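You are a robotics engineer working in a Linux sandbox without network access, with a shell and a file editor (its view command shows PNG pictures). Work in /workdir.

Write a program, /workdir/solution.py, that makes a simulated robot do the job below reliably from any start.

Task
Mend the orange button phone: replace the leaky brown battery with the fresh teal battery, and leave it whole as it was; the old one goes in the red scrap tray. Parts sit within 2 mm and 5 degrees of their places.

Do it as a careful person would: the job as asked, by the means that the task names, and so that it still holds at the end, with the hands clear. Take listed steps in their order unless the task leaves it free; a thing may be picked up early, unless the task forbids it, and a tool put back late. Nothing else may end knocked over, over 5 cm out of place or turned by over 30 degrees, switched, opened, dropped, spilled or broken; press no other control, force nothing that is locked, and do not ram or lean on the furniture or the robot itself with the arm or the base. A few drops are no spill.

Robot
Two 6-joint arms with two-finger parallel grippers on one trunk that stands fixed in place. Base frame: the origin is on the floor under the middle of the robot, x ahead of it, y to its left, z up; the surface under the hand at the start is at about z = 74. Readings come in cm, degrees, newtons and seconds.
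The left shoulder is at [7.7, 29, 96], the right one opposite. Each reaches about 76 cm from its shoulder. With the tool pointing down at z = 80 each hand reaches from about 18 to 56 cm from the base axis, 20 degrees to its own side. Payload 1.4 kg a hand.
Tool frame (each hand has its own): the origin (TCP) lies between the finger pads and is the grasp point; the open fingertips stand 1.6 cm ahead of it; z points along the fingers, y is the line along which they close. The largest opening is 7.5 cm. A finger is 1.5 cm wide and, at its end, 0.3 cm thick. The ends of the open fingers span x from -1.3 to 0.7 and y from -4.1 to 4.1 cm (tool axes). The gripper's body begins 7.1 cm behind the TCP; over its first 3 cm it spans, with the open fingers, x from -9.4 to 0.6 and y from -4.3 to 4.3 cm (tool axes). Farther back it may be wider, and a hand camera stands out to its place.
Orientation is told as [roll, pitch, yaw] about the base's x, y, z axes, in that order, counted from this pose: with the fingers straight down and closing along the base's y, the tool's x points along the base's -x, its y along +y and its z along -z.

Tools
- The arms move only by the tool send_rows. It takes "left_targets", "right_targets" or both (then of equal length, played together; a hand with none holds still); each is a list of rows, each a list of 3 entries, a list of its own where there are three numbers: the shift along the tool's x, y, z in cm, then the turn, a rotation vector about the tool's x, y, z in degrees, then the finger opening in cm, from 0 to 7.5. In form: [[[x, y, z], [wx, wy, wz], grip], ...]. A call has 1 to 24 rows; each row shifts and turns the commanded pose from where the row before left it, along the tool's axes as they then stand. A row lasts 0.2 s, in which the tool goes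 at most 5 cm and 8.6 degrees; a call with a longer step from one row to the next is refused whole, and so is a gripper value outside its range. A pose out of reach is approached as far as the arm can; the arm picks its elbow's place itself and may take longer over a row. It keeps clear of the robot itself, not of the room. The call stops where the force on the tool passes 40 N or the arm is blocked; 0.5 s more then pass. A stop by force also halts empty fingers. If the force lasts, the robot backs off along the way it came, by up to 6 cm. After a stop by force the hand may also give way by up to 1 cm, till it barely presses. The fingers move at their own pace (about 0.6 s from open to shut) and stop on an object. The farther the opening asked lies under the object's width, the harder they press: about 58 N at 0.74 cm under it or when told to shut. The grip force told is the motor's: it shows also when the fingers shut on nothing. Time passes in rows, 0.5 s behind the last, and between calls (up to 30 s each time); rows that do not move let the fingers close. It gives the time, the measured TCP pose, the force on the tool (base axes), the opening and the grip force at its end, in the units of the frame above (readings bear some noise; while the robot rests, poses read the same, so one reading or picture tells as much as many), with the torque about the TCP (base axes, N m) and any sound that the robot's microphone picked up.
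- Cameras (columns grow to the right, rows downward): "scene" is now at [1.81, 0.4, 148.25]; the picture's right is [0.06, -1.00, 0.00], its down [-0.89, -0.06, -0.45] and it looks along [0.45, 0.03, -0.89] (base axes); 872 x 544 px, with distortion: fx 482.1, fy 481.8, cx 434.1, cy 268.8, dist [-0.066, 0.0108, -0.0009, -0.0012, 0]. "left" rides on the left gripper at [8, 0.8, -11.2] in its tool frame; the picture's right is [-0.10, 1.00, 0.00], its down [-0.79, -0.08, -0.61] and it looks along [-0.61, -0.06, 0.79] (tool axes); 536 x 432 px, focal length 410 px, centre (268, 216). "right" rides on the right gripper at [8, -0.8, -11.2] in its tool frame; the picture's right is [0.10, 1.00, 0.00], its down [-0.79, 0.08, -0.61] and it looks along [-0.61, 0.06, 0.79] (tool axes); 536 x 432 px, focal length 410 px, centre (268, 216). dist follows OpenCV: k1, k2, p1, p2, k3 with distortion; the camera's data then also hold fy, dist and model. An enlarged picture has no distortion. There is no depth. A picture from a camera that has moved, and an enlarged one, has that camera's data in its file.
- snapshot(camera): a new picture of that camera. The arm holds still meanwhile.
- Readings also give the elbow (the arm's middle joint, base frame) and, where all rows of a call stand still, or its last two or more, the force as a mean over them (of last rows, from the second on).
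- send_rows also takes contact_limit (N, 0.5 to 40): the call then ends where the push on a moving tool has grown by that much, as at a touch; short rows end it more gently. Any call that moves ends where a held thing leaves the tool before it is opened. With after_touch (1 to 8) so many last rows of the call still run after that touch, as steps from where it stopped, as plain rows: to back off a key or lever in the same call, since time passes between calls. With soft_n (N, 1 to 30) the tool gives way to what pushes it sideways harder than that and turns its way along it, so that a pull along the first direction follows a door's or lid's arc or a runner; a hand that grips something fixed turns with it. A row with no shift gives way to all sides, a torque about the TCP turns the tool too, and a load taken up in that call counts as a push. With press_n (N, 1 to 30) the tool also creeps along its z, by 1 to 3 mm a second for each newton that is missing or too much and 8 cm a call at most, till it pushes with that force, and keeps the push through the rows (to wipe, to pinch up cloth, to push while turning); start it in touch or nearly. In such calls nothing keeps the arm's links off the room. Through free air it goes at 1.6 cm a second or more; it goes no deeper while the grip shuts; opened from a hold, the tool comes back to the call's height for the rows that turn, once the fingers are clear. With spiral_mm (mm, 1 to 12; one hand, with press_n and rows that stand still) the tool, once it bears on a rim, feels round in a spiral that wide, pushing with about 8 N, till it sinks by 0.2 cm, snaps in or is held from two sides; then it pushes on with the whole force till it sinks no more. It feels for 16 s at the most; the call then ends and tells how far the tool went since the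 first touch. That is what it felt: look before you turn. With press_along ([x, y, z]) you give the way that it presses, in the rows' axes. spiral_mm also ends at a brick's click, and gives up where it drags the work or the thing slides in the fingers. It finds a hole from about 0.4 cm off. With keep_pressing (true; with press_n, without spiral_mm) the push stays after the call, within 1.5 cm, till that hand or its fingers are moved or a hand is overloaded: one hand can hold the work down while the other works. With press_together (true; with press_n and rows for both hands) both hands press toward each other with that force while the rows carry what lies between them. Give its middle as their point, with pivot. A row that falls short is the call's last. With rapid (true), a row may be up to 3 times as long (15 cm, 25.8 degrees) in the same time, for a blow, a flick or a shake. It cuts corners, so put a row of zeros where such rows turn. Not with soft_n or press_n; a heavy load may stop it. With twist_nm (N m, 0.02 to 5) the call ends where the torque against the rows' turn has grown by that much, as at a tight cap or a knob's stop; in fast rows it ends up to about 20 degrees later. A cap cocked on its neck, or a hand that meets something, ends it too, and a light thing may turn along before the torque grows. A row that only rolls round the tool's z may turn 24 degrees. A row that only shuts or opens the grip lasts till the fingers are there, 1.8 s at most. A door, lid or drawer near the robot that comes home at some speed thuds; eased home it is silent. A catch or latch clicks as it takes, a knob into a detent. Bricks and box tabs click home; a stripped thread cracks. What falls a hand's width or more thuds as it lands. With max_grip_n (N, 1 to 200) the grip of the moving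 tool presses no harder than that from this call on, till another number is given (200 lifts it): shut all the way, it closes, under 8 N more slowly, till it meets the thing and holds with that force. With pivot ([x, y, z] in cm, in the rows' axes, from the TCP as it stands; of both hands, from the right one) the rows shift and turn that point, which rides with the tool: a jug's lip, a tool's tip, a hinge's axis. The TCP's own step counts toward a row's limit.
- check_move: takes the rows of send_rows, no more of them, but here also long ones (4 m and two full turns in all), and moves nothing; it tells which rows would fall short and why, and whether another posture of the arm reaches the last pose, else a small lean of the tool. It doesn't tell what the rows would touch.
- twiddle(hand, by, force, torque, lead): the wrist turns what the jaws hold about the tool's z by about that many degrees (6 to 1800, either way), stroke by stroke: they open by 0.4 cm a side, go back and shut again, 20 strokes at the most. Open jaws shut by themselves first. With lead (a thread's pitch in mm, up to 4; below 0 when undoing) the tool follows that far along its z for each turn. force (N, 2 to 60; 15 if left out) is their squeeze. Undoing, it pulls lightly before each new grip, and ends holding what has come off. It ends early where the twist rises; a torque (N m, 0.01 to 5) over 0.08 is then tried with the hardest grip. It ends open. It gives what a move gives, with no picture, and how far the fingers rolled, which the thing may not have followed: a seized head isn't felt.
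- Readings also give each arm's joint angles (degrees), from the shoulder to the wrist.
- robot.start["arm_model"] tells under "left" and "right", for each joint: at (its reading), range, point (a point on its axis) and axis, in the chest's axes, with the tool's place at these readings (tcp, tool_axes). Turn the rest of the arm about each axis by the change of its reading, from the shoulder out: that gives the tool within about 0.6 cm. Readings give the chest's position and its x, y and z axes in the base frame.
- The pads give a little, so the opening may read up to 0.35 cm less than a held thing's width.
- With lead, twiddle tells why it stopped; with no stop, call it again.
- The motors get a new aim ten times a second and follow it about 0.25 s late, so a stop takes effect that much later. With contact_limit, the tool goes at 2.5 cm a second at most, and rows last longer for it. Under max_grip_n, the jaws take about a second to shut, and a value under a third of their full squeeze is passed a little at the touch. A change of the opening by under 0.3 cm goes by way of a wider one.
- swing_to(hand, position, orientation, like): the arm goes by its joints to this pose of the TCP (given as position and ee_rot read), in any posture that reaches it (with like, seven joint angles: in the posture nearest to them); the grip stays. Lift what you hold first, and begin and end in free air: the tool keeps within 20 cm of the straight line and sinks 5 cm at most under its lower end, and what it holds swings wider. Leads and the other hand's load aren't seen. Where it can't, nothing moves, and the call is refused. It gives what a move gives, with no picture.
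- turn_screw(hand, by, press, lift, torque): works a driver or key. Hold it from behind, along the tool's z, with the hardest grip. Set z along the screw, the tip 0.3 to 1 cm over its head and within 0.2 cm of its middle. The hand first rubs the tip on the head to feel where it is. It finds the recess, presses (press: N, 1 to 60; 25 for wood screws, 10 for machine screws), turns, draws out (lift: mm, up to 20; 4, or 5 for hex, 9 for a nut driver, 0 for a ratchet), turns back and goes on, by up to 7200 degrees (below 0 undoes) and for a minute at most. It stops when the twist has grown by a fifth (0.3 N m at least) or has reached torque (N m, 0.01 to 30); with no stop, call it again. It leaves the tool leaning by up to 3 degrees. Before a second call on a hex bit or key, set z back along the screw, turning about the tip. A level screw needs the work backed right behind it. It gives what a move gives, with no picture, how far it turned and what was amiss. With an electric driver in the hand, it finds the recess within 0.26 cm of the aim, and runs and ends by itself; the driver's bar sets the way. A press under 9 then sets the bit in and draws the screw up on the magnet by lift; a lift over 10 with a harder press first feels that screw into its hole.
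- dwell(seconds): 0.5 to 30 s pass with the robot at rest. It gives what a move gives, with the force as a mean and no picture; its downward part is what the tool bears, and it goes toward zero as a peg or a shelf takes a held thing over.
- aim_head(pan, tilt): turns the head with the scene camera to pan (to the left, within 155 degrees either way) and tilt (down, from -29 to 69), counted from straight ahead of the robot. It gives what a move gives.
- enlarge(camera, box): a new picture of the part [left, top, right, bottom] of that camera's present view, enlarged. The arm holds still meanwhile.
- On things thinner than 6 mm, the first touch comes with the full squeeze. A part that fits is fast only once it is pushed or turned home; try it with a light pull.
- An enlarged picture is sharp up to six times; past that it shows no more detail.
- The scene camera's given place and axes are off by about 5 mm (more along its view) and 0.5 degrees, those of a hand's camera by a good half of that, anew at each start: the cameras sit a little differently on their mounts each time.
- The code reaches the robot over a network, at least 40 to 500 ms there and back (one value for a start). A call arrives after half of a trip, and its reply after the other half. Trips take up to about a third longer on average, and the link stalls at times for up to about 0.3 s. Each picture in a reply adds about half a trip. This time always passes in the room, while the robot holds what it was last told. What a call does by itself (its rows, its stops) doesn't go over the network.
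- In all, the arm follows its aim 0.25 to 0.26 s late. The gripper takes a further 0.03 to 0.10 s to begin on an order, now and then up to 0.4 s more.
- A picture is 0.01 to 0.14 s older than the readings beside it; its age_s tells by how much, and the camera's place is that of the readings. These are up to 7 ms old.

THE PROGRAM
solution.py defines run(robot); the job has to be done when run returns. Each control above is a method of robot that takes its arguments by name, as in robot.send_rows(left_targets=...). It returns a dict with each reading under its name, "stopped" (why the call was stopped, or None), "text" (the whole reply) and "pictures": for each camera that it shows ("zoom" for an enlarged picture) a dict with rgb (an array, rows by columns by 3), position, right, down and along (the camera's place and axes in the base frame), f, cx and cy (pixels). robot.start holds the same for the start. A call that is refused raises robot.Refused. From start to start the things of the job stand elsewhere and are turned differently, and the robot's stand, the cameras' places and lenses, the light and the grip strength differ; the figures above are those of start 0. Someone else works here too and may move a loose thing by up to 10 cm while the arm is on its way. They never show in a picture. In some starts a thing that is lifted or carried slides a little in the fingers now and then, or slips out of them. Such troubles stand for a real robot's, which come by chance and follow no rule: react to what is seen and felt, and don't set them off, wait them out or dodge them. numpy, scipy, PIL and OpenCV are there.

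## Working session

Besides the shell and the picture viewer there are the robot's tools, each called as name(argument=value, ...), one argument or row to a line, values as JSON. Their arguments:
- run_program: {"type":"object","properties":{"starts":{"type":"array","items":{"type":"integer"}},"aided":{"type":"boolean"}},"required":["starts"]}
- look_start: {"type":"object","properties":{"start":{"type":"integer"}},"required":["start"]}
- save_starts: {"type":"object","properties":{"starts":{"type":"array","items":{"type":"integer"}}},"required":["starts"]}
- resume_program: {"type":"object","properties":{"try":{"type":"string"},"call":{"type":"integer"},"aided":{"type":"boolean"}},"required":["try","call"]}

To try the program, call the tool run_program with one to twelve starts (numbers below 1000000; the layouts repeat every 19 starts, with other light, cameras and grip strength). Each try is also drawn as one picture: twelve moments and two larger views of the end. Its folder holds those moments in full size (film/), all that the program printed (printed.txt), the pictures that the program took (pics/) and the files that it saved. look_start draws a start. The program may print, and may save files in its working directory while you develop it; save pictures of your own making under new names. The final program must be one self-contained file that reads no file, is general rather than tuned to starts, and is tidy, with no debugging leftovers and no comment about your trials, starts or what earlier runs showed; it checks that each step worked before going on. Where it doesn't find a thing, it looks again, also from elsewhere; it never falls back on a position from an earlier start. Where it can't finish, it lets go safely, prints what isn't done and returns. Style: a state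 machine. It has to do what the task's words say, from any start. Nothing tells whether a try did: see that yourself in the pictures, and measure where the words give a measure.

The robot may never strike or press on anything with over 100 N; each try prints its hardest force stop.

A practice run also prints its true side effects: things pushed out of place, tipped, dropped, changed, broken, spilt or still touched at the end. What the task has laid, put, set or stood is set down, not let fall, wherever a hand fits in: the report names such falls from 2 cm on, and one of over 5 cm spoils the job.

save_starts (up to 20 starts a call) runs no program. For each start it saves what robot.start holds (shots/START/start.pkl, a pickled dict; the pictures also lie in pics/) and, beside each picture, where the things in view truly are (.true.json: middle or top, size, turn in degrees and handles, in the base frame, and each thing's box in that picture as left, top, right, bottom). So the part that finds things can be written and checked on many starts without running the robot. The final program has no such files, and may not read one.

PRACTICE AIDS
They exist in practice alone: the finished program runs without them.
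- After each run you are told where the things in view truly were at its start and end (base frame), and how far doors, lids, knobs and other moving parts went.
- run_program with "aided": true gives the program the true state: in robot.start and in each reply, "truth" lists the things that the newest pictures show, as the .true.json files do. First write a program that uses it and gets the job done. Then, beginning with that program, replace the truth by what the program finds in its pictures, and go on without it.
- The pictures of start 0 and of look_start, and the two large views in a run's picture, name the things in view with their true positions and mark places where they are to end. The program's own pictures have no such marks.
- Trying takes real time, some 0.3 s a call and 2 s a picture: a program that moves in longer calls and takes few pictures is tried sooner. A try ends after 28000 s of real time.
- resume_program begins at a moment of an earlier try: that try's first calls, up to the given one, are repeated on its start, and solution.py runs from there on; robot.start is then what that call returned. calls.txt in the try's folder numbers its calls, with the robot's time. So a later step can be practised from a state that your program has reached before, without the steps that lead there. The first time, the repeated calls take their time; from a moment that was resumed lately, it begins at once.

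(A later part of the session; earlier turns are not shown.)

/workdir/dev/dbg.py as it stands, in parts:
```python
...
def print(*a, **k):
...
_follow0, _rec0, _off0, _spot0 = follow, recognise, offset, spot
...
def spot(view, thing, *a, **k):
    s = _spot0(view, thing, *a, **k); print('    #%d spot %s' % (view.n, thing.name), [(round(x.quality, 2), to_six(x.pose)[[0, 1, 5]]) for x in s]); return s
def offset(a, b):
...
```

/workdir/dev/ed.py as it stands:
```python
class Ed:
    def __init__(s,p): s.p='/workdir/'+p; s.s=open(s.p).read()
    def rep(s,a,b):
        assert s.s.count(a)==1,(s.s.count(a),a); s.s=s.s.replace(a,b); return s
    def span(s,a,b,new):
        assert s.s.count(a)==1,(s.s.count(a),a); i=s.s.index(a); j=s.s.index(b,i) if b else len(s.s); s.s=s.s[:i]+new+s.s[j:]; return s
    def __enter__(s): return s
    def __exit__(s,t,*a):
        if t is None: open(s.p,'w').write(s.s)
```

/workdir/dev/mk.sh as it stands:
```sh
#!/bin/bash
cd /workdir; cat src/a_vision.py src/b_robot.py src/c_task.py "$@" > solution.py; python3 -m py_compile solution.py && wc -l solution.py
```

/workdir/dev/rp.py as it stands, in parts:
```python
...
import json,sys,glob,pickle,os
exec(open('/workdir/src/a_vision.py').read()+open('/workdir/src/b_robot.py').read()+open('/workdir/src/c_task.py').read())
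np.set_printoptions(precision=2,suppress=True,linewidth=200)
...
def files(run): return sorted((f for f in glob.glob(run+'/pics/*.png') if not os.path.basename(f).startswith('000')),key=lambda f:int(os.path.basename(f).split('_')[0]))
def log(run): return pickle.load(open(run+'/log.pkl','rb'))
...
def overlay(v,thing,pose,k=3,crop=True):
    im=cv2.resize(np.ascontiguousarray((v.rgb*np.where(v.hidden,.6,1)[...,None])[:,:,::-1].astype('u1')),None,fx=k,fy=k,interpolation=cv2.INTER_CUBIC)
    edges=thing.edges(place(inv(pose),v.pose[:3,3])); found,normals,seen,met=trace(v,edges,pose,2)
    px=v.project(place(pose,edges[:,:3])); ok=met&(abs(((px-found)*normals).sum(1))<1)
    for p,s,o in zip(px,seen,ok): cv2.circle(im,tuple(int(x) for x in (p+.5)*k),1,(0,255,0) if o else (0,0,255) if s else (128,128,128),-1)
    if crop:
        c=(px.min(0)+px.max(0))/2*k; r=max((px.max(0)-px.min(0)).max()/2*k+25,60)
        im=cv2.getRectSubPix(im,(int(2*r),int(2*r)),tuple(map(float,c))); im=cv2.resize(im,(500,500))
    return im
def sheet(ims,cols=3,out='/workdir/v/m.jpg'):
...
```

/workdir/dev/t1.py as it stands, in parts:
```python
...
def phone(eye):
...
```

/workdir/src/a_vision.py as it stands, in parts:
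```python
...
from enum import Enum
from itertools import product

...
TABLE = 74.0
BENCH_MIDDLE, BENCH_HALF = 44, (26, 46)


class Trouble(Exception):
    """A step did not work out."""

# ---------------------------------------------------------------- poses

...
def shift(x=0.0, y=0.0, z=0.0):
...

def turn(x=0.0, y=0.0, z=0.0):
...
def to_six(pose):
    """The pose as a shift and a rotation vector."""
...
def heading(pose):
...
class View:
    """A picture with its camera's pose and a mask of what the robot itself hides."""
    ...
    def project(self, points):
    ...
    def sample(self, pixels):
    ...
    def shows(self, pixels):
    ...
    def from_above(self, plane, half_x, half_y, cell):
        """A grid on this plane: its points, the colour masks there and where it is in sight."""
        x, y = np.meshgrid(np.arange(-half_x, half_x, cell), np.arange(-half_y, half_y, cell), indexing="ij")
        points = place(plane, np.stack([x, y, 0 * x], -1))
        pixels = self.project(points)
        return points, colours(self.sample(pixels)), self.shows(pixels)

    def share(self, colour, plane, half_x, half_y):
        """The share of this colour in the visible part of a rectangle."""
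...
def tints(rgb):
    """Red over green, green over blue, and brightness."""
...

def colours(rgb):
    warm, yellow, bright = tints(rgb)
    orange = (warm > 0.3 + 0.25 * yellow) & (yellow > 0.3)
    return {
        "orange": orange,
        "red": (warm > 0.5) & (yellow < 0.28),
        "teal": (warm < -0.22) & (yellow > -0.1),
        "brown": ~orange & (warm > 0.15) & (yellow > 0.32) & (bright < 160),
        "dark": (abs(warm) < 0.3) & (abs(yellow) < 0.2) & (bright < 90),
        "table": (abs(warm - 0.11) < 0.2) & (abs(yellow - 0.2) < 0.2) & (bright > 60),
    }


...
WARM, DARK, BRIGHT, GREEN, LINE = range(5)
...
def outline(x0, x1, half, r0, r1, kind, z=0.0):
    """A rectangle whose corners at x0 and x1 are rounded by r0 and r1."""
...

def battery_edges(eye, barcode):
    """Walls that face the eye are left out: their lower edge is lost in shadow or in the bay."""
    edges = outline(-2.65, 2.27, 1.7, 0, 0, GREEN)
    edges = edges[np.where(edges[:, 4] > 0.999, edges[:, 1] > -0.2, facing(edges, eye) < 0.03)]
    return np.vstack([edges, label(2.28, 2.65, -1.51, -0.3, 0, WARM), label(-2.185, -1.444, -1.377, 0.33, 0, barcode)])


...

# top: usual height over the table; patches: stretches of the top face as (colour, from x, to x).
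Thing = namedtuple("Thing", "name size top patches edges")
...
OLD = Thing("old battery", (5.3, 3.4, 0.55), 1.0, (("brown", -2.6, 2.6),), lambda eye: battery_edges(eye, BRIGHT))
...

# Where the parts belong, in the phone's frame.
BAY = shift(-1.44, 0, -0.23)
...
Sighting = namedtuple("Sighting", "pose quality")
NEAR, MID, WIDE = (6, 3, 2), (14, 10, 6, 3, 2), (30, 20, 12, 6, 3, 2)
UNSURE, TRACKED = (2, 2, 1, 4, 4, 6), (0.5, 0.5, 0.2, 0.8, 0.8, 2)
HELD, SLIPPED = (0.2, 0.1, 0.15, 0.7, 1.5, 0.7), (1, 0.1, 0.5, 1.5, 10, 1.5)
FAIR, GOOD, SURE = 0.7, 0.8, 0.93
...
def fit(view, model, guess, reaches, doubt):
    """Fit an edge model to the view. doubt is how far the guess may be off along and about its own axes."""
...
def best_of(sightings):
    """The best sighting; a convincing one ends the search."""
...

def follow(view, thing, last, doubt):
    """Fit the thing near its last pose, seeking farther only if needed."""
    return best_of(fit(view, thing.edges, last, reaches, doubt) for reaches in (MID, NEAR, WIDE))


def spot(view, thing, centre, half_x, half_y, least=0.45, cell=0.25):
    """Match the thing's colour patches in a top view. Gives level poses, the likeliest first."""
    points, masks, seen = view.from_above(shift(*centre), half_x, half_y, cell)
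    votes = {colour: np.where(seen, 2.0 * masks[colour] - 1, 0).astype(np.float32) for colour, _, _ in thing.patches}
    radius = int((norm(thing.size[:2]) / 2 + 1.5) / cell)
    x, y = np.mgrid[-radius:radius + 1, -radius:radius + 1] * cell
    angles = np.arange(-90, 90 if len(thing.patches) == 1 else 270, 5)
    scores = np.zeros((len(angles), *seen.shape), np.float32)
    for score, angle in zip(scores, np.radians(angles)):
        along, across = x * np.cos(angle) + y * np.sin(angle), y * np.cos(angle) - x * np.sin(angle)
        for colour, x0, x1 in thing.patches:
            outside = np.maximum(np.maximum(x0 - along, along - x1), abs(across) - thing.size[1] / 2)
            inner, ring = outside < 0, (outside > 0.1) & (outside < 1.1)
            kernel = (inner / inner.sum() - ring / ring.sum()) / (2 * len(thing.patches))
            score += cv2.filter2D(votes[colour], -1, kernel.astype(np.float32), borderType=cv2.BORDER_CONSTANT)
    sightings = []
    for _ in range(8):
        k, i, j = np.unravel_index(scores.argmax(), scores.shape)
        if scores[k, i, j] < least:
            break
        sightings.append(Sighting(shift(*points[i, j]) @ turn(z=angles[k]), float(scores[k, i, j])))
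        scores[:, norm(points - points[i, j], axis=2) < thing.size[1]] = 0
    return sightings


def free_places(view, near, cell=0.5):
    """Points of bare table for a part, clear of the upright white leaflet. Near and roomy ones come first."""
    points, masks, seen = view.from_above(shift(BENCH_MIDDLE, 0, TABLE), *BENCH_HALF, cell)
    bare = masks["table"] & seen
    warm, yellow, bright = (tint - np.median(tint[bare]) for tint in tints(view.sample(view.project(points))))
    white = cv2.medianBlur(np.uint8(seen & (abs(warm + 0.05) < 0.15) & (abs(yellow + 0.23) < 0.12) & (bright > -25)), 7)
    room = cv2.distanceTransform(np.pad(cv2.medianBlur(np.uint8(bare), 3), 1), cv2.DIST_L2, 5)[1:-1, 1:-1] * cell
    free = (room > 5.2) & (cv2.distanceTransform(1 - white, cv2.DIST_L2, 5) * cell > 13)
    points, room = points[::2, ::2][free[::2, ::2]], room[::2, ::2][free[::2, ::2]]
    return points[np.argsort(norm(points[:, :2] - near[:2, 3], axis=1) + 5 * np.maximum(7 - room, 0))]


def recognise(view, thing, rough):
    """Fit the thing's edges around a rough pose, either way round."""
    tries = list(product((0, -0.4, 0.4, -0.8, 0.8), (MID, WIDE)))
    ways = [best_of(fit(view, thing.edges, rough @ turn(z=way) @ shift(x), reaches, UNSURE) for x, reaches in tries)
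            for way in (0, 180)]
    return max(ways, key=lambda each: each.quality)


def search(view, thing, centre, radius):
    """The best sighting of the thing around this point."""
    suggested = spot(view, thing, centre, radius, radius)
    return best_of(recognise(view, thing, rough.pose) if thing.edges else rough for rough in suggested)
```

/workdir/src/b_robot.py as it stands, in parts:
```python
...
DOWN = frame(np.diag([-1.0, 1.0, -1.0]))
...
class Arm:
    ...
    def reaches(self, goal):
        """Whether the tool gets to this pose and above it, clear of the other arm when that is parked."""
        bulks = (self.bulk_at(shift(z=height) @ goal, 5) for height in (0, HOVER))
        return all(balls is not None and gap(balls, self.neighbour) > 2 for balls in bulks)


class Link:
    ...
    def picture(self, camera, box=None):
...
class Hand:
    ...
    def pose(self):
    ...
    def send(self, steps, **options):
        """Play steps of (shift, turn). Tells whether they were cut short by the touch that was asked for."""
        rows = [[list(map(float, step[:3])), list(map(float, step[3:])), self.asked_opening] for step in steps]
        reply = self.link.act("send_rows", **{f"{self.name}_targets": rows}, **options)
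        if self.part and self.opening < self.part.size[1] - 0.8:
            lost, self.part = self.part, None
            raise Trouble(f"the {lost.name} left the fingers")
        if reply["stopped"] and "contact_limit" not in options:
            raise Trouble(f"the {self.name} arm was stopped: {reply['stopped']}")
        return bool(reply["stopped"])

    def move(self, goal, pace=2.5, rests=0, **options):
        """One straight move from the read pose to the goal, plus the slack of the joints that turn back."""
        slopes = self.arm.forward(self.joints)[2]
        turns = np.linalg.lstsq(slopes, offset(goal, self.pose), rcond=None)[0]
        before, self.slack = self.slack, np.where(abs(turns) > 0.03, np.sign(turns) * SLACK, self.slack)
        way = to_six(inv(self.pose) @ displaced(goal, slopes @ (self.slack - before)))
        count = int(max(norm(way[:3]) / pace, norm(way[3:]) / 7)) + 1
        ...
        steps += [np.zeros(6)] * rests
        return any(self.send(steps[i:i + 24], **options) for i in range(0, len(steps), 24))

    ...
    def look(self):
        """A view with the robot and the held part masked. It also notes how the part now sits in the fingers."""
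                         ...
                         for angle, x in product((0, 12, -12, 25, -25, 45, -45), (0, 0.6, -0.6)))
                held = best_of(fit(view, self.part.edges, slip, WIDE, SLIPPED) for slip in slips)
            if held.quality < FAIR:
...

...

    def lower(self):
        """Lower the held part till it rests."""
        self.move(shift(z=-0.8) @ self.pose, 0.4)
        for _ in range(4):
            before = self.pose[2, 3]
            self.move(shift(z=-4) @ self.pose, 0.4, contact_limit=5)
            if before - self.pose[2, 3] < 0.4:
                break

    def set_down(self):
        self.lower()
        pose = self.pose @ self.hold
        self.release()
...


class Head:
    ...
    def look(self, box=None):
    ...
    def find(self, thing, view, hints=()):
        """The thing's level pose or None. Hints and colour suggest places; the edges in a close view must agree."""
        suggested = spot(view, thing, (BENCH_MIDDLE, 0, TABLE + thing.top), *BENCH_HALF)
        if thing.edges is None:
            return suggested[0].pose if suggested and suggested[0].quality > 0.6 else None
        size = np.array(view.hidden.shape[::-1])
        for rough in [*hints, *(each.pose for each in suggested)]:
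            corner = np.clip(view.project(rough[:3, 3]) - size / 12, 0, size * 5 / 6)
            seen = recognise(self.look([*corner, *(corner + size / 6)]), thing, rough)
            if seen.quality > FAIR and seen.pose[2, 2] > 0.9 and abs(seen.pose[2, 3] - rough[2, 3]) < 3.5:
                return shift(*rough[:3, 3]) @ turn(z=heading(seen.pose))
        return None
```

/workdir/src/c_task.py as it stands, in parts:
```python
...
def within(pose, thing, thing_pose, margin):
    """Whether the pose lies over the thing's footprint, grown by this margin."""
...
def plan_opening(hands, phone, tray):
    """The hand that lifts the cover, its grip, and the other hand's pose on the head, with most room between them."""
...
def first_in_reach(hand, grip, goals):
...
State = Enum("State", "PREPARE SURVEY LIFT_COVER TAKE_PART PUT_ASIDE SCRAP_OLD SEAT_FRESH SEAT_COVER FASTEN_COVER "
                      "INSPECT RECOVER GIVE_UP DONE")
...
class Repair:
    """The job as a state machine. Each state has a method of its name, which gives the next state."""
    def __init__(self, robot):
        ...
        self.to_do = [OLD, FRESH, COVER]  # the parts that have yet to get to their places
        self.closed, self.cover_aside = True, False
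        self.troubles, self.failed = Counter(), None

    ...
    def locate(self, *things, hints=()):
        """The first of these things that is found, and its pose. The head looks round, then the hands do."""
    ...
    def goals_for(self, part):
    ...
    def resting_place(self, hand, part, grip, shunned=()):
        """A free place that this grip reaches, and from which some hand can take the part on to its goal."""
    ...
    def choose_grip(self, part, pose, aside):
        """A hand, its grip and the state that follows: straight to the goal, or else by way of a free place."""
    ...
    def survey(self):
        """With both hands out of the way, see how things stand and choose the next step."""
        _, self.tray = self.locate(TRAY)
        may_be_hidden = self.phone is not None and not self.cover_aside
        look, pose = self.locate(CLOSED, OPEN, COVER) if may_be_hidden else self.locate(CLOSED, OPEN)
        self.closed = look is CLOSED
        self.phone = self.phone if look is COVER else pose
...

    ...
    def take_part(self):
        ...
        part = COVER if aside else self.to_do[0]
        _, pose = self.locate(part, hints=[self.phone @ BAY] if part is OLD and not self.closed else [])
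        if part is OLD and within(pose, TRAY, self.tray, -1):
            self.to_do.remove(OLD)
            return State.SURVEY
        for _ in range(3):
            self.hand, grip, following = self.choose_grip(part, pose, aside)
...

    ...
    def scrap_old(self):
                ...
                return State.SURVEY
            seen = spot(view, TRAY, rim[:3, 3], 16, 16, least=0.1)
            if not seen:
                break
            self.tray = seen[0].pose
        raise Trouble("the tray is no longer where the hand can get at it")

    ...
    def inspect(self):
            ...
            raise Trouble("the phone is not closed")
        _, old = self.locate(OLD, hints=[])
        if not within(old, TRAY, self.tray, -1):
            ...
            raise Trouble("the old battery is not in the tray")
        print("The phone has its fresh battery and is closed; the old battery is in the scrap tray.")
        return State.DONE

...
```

View /workdir/v/m.jpg

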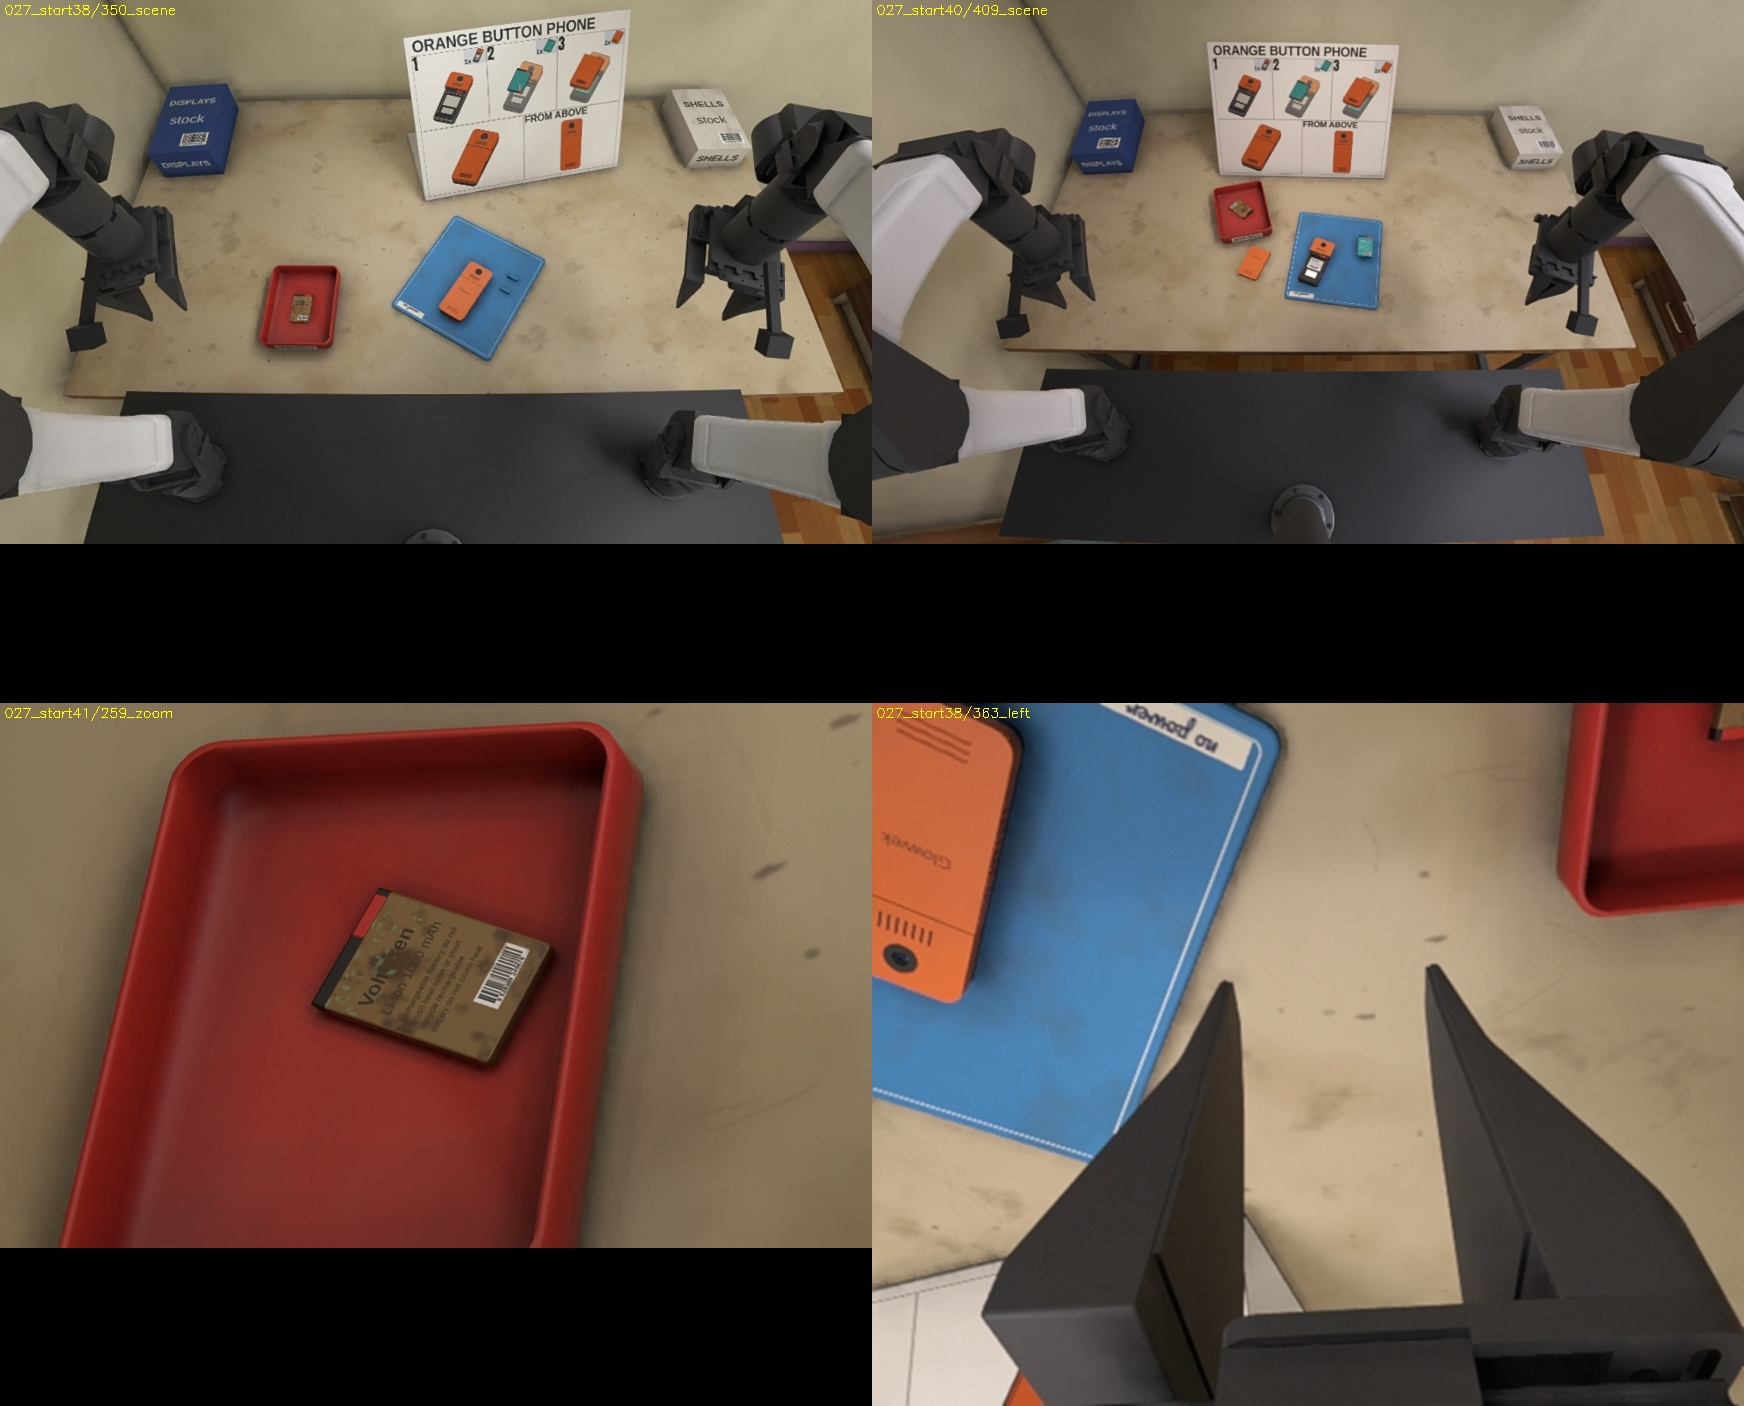

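```bash
cd /workdir; python3 - <<'E'
import sys; sys.path.insert(0,'dev')
from ed import Ed
with Ed('src/a_vision.py') as e:
    e.rep("return points, colours(self.sample(pixels)), self.shows(pixels)","return points, colours(self.sample(pixels), self.rgb[::8, ::8]), self.shows(pixels)")
    e.span('def colours(rgb):','# ------','''def table_like(warm, yellow, bright):
    return (abs(warm - 0.11) < 0.2) & (abs(yellow - 0.2) < 0.2) & (bright > 60)


def colours(rgb, whole):
    """Colour masks. Brown and white are much like the table, so they are judged against it in the whole picture."""
    warm, yellow, bright = tints(rgb)
    around = np.stack(tints(whole), -1).reshape(-1, 3)
    table = np.vstack([around[table_like(*around.T) & (around[:, 1] > 0.09) & (around[:, 2] > 90)], [[0.1, 0.2, 170]] * 20])
    warmer, yellower, brighter = np.moveaxis(np.stack([warm, yellow, bright], -1) - np.median(table, 0), -1, 0)
    return {
        "orange": (warm > 0.3 + 0.25 * yellow) & (yellow > 0.3),
        "red": (warm > 0.5) & (yellow < 0.28),
        "teal": (warm < -0.22) & (yellow > -0.1),
        "dark": (abs(warm) < 0.3) & (abs(yellow) < 0.2) & (bright < 90),
        "table": table_like(warm, yellow, bright),
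        "brown": (abs(warmer - 0.17) < 0.13) & (abs(yellower - 0.17) < 0.22) & (brighter < -12),
        "white": (abs(warmer + 0.05) < 0.15) & (abs(yellower + 0.23) < 0.12) & (brighter > -25),
    }


''')
    e.span('''    bare = masks["table"] & seen''','''    free = (room''','''    bare, white = (cv2.medianBlur(np.uint8(masks[colour] & seen), size) for colour, size in (("table", 3), ("white", 7)))
    room = cv2.distanceTransform(np.pad(bare, 1), cv2.DIST_L2, 5)[1:-1, 1:-1] * cell
''')
    e.span('''    sightings = []
''','''def free_places''','''    while scores.max() >= least:
        k, i, j = np.unravel_index(scores.argmax(), scores.shape)
        yield Sighting(shift(*points[i, j]) @ turn(z=angles[k]), float(scores[k, i, j]))
        scores[:, norm(points - points[i, j], axis=2) < thing.size[1]] = 0


''')
    e.rep("Gives level poses, the likeliest first","Yields level poses, the likeliest first")
E
cat > dev/t23.py <<'E'
exec(open('/workdir/dev/rp.py').read())
def load(f):
    p=json.load(open(f[:-4]+'.json')); p['rgb']=cv2.imread(f)[:,:,::-1]; return View(p)
ims=[]
for f in sys.argv[1:]:
    v=load(f); hand='scene' not in f
    c=(44,0,75) if not hand else (v.pose[0,3]+6,v.pose[1,3],75.5)
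    h=BENCH_HALF if not hand else (13,23)
    pts,m,seen=v.from_above(shift(*c),*h,.25 if not hand else .125)
    a=v.sample(v.project(pts))*np.where(seen,.8,.2)[...,None]; a[m['brown']&seen]=(0,255,0); a[m['white']&seen]=(255,0,255)
    ims.append(np.ascontiguousarray(a[::-1,::-1,::-1].astype('u1')))
    print(f[-30:],[(round(s.quality,2),s.pose[:2,3].round(1)) for s in spot(v,OLD,c,*h,.25) if s.pose[0,3]>22.5][:4])
sheet(ims,4)
E
python3 dev/t23.py $(for s in 38 39 40 41; do d=runs/027_start$s/pics; ls $d/*scene.png | sed -n '4p;8p';  done) $(for s in 38 39 40 41; do python3 - <<E
exec(open('/workdir/dev/rp.py').read())
run='runs/027_start$s'
ns=[e['n'] for e in log(run) if e['thing']=='old battery' and 'zoom' not in files(run)[e['n']-1] and e['q']>.8]
print(files(run)[ns[0]-1],files(run)[ns[-1]-1])
E
done)
```

```text
027_start38/pics/062_scene.png [(0.61, array([35.8, -4.8])), (0.35, array([34.5, 16.5])), (0.31, array([27.5, 16.8])), (0.3, array([38.2, 31.8]))]
027_start38/pics/099_scene.png [(0.83, array([33. , 23.5])), (0.35, array([34.2, 16.2])), (0.28, array([37.2, 30.5])), (0.25, array([27.5, 16.8]))]
027_start39/pics/069_scene.png [(0.82, array([35.2, -3. ])), (0.52, array([68.5, 36. ])), (0.46, array([32.5, 28. ])), (0.42, array([24.8,  8.5]))]
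027_start39/pics/109_scene.png [(0.87, array([26.2, 20.2])), (0.5, array([68.5, 35.8])), (0.45, array([32.5, 28. ])), (0.4, array([22.8, 12. ]))]
027_start40/pics/061_scene.png [(0.73, array([52.8, 40. ])), (0.63, array([41.5, -1.8])), (0.46, array([42.2, 40.5])), (0.45, array([42. , 45.2]))]
027_start40/pics/098_scene.png [(0.73, array([52.8, 39.8])), (0.66, array([57.5, 15.8])), (0.44, array([57. , 41.2])), (0.44, array([42.2, 45.2]))]
027_start41/pics/070_scene.png [(0.74, array([29.8, 22.8])), (0.48, array([28.8, 19.5])), (0.47, array([31.5, 25.8])), (0.45, array([ 36.8, -13.2]))]
027_start41/pics/116_scene.png [(0.79, array([38. , 16.2])), (0.74, array([29.8, 22.8])), (0.57, array([68.5, 35. ])), (0.48, array([31.5, 25.8]))]
/027_start38/pics/074_left.png [(0.84, array([36.6, -5.5]))]
/027_start38/pics/094_left.png [(0.83, array([33.6, 24.1])), (0.48, array([36.9, 32.1])), (0.37, array([42.9, 19.3])), (0.32, array([33.6, 30.8]))]
/027_start39/pics/082_left.png [(0.87, array([36. , -3.1]))]
/027_start39/pics/104_left.png [(0.79, array([26.5, 20.2])), (0.52, array([31. , 27.5])), (0.41, array([27.5, 26.8])), (0.34, array([35.7, 15.5]))]
/027_start40/pics/072_left.png [(0.85, array([41. , -2.2])), (0.4, array([53. ,  6.3]))]
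/027_start40/pics/086_left.png [(0.47, array([56.9, 14.2]))]
027_start41/pics/083_right.png [(0.82, array([ 37.3, -11.1]))]
027_start41/pics/111_right.png [(0.68, array([38.1, 18.7])), (0.32, array([28.8, 26.9]))]
```

View /workdir/v/m.jpg

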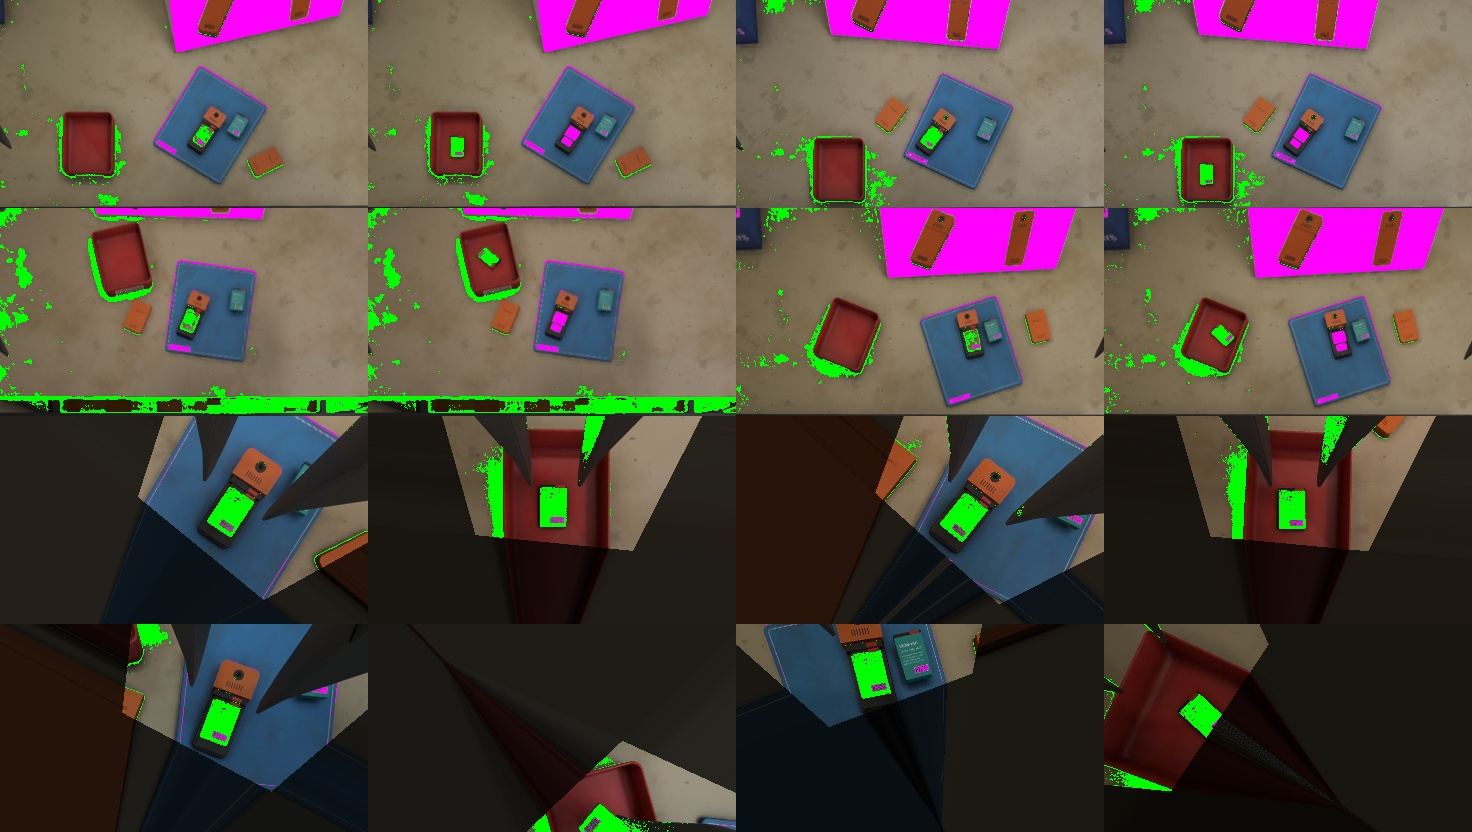

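```bash
cd /workdir; python3 - <<'E'
import sys; sys.path.insert(0,'dev')
from ed import Ed
with Ed('src/a_vision.py') as e:
    e.rep("def battery_edges(eye, barcode):","def battery_edges(wrapper, barcode, eye):")
    e.rep("outline(-2.65, 2.27, 1.7, 0, 0, GREEN)","outline(-2.65, 2.27, 1.7, 0, 0, wrapper)")
    e.span("# top: usual height","# Where the parts belong",'''# top: usual height over the table; patches: stretches of the top face as (colour, from x, to x);
# models: what its edges look like from a given eye, one for each kind of ground.
Thing = namedtuple("Thing", "name size top patches models")
CLOSED = Thing("closed phone", (11.2, 4.8, 1.5), 2.1, (("orange", -5.6, 5.6),), (closed_phone_edges,))
OPEN = Thing("open phone", (11.2, 4.8, 1.5), 2.1, (("orange", 2.0, 5.6), ("dark", -5.6, -4.2)), (open_phone_edges,))
COVER = Thing("cover", (7.6, 4.8, 0.77), 1.0, (("orange", -3.8, 3.8),), (cover_edges,))
OLD = Thing("old battery", (5.3, 3.4, 0.55), 1.3, (("brown", -2.6, 2.6),),
            (partial(battery_edges, GREEN, BRIGHT), partial(battery_edges, DARK, BRIGHT)))
FRESH = Thing("fresh battery", (5.3, 3.4, 0.55), 1.3, (("teal", -2.6, 2.6),), (partial(battery_edges, GREEN, WARM),))
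TRAY = Thing("scrap tray", (15.0, 12.0, 3.0), 1.5, (("red", -7.5, 7.5),), ())

''')
    e.rep("from itertools import product","from functools import partial\nfrom itertools import islice, product")
    e.rep("best_of(fit(view, thing.edges, last, reaches, doubt) for reaches in (MID, NEAR, WIDE))","best_of(fit(view, model, last, reaches, doubt) for reaches in (MID, NEAR, WIDE) for model in thing.models)")
    e.span("    tries = list(product((0, -0.4","    return max(ways",'''    tries = list(product((0, -0.4, 0.4, -0.8, 0.8), (MID, WIDE), thing.models))
    ways = [best_of(fit(view, model, rough @ turn(z=way) @ shift(x), reaches, UNSURE) for x, reaches, model in tries)
            for way in (0, 180)]
''')
    e.rep("suggested = spot(view, thing, centre, radius, radius)","suggested = islice(spot(view, thing, centre, radius, radius), 4)")
    e.rep("if thing.edges else rough","if thing.models else rough")
    e.s+='''

def holds_old_battery(view, tray, cell=0.2):
    """Whether there is a brown patch inside the tray's red outline."""
    _, masks, seen = view.from_above(tray, 11, 11, cell)
    outlines, _ = cv2.findContours(cv2.medianBlur(np.uint8(masks["red"] & seen), 3), cv2.RETR_EXTERNAL, cv2.CHAIN_APPROX_SIMPLE)
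    if not outlines:
        return False
    inside = cv2.fillConvexPoly(np.zeros(seen.shape, np.uint8), cv2.convexHull(max(outlines, key=cv2.contourArea)), 1)
    return (cv2.erode(inside, np.ones((7, 7))) & masks["brown"] & seen).sum() * cell ** 2 > 3
'''
with Ed('src/b_robot.py') as e:
    e.rep("best_of(fit(view, self.part.edges, slip, WIDE, SLIPPED) for slip in slips)","best_of(fit(view, model, slip, WIDE, SLIPPED) for slip in slips for model in self.part.models)")
    e.rep('''        """Whether the tool gets to this pose and above it, clear of the other arm when that is parked."""
''','''        """Whether the tool gets to this pose and above it, clear of the other arm when that is parked."""
        if abs(heading(goal @ DOWN)) > 100:
            return False
''')
    e.span('''    def lower(self):''','''    def set_down''','''    def lower(self):
        """Lower the held part till it rests: the soft arm then no longer follows its command."""
        stalled = 0
        for _ in range(20):
            before = self.pose[2, 3]
            self.move(shift(z=-0.6) @ self.pose, 0.4)
            stalled = stalled + 1 if before - self.pose[2, 3] < 0.2 else 0
            if stalled == 3:
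                break
        self.move(shift(z=0.35 * stalled) @ self.pose, 0.4)

''')
    e.span('''        """Play steps of''','''        rows = [[''','''        """Play steps of (shift, turn)."""
''')
    e.rep('''        if reply["stopped"] and "contact_limit" not in options:''','''        if reply["stopped"]:''')
    e.rep('''        return bool(reply["stopped"])\n''','')
    e.rep("def move(self, goal, pace=2.5, rests=0, **options):","def move(self, goal, pace=2.5, rests=0):")
    e.rep("        return any(self.send(steps[i:i + 24], **options) for i in range(0, len(steps), 24))","        for first in range(0, len(steps), 24):\n            self.send(steps[first:first + 24])")
    e.span('''        suggested = spot(view, thing, (BENCH''',None,'''        suggested = spot(view, thing, (BENCH_MIDDLE, 0, TABLE + thing.top), *BENCH_HALF)
        if not thing.models:
            return next((each.pose for each in suggested if each.quality > 0.55), None)
        size = np.array(view.hidden.shape[::-1])
        for rough in [*hints, *islice((each.pose for each in suggested if each.pose[0, 3] > NEAREST), 8)]:
            corner = np.clip(view.project(rough[:3, 3]) - size / 12, 0, size * 5 / 6)
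            close = self.look([*corner, *(corner + size / 6)])
            pose, quality = recognise(close, thing, rough)
            if quality > FAIR and pose[2, 2] > 0.9 and abs(pose[2, 3] - rough[2, 3]) < 3.5 and has_colour(close, thing, pose):
                eye, sight = close.pose[:3, 3], pose[:3, 3] - close.pose[:3, 3]
                return shift(*(eye + sight * (rough[2, 3] - eye[2]) / sight[2])) @ turn(z=heading(pose))
        return None
''')
with Ed('src/a_vision.py') as e:
    e.rep("BENCH_MIDDLE, BENCH_HALF = 44, (26, 46)\n","# The stretch of table that is searched, and how near to the robot a hand can still get at a thing.\nBENCH_MIDDLE, BENCH_HALF, NEAREST = 44, (26, 46), 22.5\n")
    e.rep("def holds_old_battery",'''def has_colour(view, thing, pose):
    colour, first, last = thing.patches[0]
    return view.share(colour, pose @ shift((first + last) / 2), (last - first) / 2, thing.size[1] / 2) > 0.2


def holds_old_battery''')
with Ed('src/c_task.py') as e:
    e.rep('''        _, pose = self.locate(part, hints=[self.phone @ BAY] if part is OLD and not self.closed else [])
        if part is OLD and within(pose, TRAY, self.tray, -1):
            self.to_do.remove(OLD)
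            return State.SURVEY
''','''        _, pose = self.locate(part, hints=[self.phone @ BAY] if part is OLD and not self.closed else [])
''')
    e.rep('''        _, self.tray = self.locate(TRAY)
''','''        _, self.tray = self.locate(TRAY)
        if OLD in self.to_do and not self.link.catch is None and holds_old_battery(self.overview, self.tray):
            self.to_do.remove(OLD)
'''.replace("not self.link.catch is None","self.cover_aside"))
    e.rep('''            seen = spot(view, TRAY, rim[:3, 3], 16, 16, least=0.1)
            if not seen:
                break
            self.tray = seen[0].pose''','''            seen = next(spot(view, TRAY, rim[:3, 3], 16, 16, least=0.1), None)
            if seen is None:
                break
            self.tray = seen.pose''')
    e.span('''        _, old = self.locate(OLD, hints=[])''','''        print("The phone has''','''        if not holds_old_battery(self.overview, self.tray) and not within(self.locate(OLD)[1], TRAY, self.tray, -1):
            self.to_do.append(OLD)
            raise Trouble("the old battery is not in the tray")
''')
with Ed('dev/dbg.py') as e:
    e.rep("s = _spot0(view, thing, *a, **k); print(","s = list(islice(_spot0(view, thing, *a, **k), 30)); print(")
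    e.rep("for x in s]); return s","for x in s[:4]]); return iter(s)")
    e.rep("def follow(","_holds0 = holds_old_battery\ndef holds_old_battery(view, tray):\n    s = _holds0(view, tray); print('    #%d holds_old' % view.n, s); return s\ndef follow(")
with Ed('dev/rp.py') as e:
    e.rep("edges=thing.edges(","edges=thing.models[0](")
E
cat > dev/t24.py <<'E'
exec(open('/workdir/dev/rp.py').read())
fs=sorted(glob.glob('runs/02[34]_start*/survey.pkl'),key=lambda f:int(f.split('start')[1].split('/')[0]))
class R: pass
for f in fs:
    d=pickle.load(open(f,'rb')); v=View(d['view'][0]); v.hidden=d['view'][1]
    r=R(); r.start=d['start']; J=Repair(r); J.phone=d['closed phone']; J.tray=d['scrap tray']; J.overview=v
    lifter,grip,touch=plan_opening(J.hands,J.phone,J.tray)
    rest=J.resting_place(lifter,COVER,grip)
    o=[int(f.split('start')[1].split('/')[0])%19,holds_old_battery(v,J.tray),lifter.name,to_six(rest)[[0,1,5]].round(),'tray',J.tray[:2,3].round()]
    for part,pose in ((OLD,J.phone@BAY),(FRESH,d['fresh battery']),(COVER,rest)):
        h,g,nxt=J.choose_grip(part,pose,False); goal=first_in_reach(h,g,J.goals_for(part))
        o+=['|',h.name[0],round(to_six(g@DOWN)[4]),None if goal is None else round(heading(goal)),nxt.name[:4]]
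    print(*o)
def load(f):
    p=json.load(open(f[:-4]+'.json')); p['rgb']=cv2.imread(f)[:,:,::-1]; return View(p)
for s in (38,39,40,41):
    o=[]
    for f in sorted(glob.glob(f'runs/027_start{s}/pics/*scene.png'))[1:12]:
        v=load(f); o.append(int(holds_old_battery(v,next(spot(v,TRAY,(44,0,75.5),26,46)).pose)))
    print(o)
E
python3 dev/t24.py
```

```text
0 False left [ 46.   9. -34.] tray [33. 24.] | l 0 0 SCRA | r 0 -34 SEAT | l 0 -34 SEAT
1 False left [ 42.   7. -37.] tray [28. 19.] | l 0 0 SCRA | r 0 -37 SEAT | l 0 -37 SEAT
2 False left [ 43.  11. -23.] tray [58. 16.] | l -25 0 SCRA | r 0 -23 SEAT | l 0 -23 SEAT
3 False right [ 41. -29.  15.] tray [38. 18.] | r -25 25 SCRA | r 0 15 SEAT | r 0 15 SEAT
4 False left [ 44.   4. -46.] tray [45. 20.] | l 0 0 SCRA | r 0 -46 SEAT | r 0 -46 SEAT
5 False right [36.  8. 20.] tray [48. 26.] | l 0 0 SCRA | r 0 20 SEAT | l 0 20 SEAT
6 False right [28. -3. 50.] tray [34. 10.] | r 0 0 SCRA | r 0 20 SEAT | r 0 20 SEAT
7 False left [ 43.  13. -10.] tray [59. 18.] | l -25 0 SCRA | r -12 -10 SEAT | l -25 -10 SEAT
8 False left [ 37.  -6. -38.] tray [27.  6.] | r 0 0 SCRA | r 0 -38 SEAT | r 0 -38 SEAT
9 False right [41. 15.  6.] tray [25. 20.] | l 0 0 SCRA | r 0 6 SEAT | l 0 6 SEAT
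10 False right [31. -6. 39.] tray [39.  6.] | r 0 0 SCRA | r 0 9 SEAT | r 0 9 SEAT
11 False left [ 26.   7. -55.] tray [41. 16.] | l -12 0 SCRA | r 0 -25 SEAT | r 0 -25 SEAT
12 False right [ 35. -31.  24.] tray [34. 12.] | r 0 -25 SCRA | r 0 24 SEAT | r 0 24 SEAT
13 False right [42. 21. 44.] tray [25. 26.] | l 0 0 SCRA | l -12 14 SEAT | l 0 14 SEAT
14 False left [37. -3.  6.] tray [35. 10.] | r 0 -25 SCRA | r 0 6 SEAT | r 0 6 SEAT
15 False left [ 43.   7. -15.] tray [30. 19.] | l -12 0 SCRA | r 0 -15 SEAT | l 0 -15 SEAT
16 False left [ 25.   3. -61.] tray [45. 15.] | l 0 0 SCRA | r 0 -31 SEAT | l 0 -31 SEAT
17 False left [ 29. -21. -54.] tray [35. 17.] | l 0 0 SCRA | r 0 -24 SEAT | r 0 -24 SEAT
18 False left [46. -2. -6.] tray [36. 16.] | r -25 25 SCRA | r 0 -6 SEAT | r -12 -6 SEAT
[0, 0, 0, 0, 0, 1, 1, 1, 1, 1, 1]
[0, 0, 0, 0, 0, 1, 1, 1, 1, 1, 1]
[0, 0, 0, 0, 0, 1, 1, 1, 1, 1, 1]
[0, 0, 0, 0, 0, 1, 1, 1, 1, 1, 1]
```

```bash
cd /workdir; cat > dev/sum.py <<'E'
import sys,re,glob,numpy as np
runs=sorted(sum((glob.glob('/workdir/runs/%s*'%a) for a in sys.argv[1:]),[]),key=lambda r:(r.split('/')[-1][:3],int(r.split('start')[1])))
AB=dict(PREPARE='P',SURVEY='s',LIFT_COVER='LIFT',TAKE_PART='take',PUT_ASIDE='aside',SCRAP_OLD='SCRAP',SEAT_FRESH='FRESH',SEAT_COVER='COVER',FASTEN_COVER='FAST',INSPECT='I',RECOVER='REC',GIVE_UP='GIVEUP')
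for r in runs:
    out=[];cur=None;T={};chk=[];fm=0
    for l in open(r+'/log.txt'):
        l=l.rstrip()
        if l in AB: cur=[AB[l],0,'']; out.append(cur)
        elif ' nudge<' in l or '<nudge<' in l: cur[1]+=1
        if 'heard' in l: cur[2]+='('+','.join(re.findall(r"heard: ([^']*)",l))+')'
        if l.startswith('  trouble'): cur[2]+='[!'+l[11:60]+']'
        m=re.match(r'\s+TRUE (.*?) \[(.*?)\] (\S+) (\S+)',l)
        if m: T[m[1]]=(np.array(eval(m[2])),float(m[3]),float(m[4]))
        m=re.search(r' F \[(.*?)\]',l)
        if m: fm=max(fm,np.linalg.norm(eval(m[1])))
        if 'ERR' in l and 'check_battery' in l: chk.append(np.array(l.split('[')[1].split(']')[0].split(),float))
    s=int(r.split('start')[1])
    print('%s L%d:'%(r.split('/')[-1],s%19),' '.join(a+(str(n) if n else '')+x for a,n,x in out if a not in 'Ps' or x),'| Fmax %.0f'%fm,'chk',np.round(np.abs(chk).max(0),2) if chk else '')
E
python3 dev/sum.py 027 | cut -c1-400; dev/mk.sh dev/dbg.py
```

```text
027_start38 L0: LIFT4(pop) aside take2 SCRAP take3 FRESH5 take3 COVER16(snap) FAST I[!the old battery is nowhere to be seen] REC I[!the old battery is nowhere to be seen] REC I[!the old battery is nowhere to be seen] REC I[!the old battery is nowhere to be seen] REC I[!the old battery is nowhere to be seen] REC I[!the old battery is nowhere to be seen] REC I[!the old battery is nowhere to be seen]
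027_start39 L1: LIFT7(pop) aside take3 SCRAP take2 FRESH9 take3 COVER8(snap) FAST I[!the old battery is nowhere to be seen] REC I[!the old battery is nowhere to be seen] REC I[!the old battery is nowhere to be seen] REC I[!the old battery is nowhere to be seen] REC I[!the old battery is nowhere to be seen] REC I[!the old battery is nowhere to be seen] REC I[!the old battery is nowhere to be seen] 
027_start40 L2: LIFT3(pop) aside take2 SCRAP[!the left hand does not see the old battery] REC take[!the old battery is nowhere to be seen] REC take[!the old battery is nowhere to be seen] REC take[!the old battery is nowhere to be seen] REC take[!the old battery is nowhere to be seen] REC take[!the old battery is nowhere to be seen] REC take[!the old battery is nowhere to be seen] REC take[!the ol
027_start41 L3: LIFT4(pop) aside take5 SCRAP take4 FRESH5 take5 COVER11 FAST4 I | Fmax 9 chk [0.02 0.03 0.1  0.12 0.17 0.12]
1212 solution.py
```

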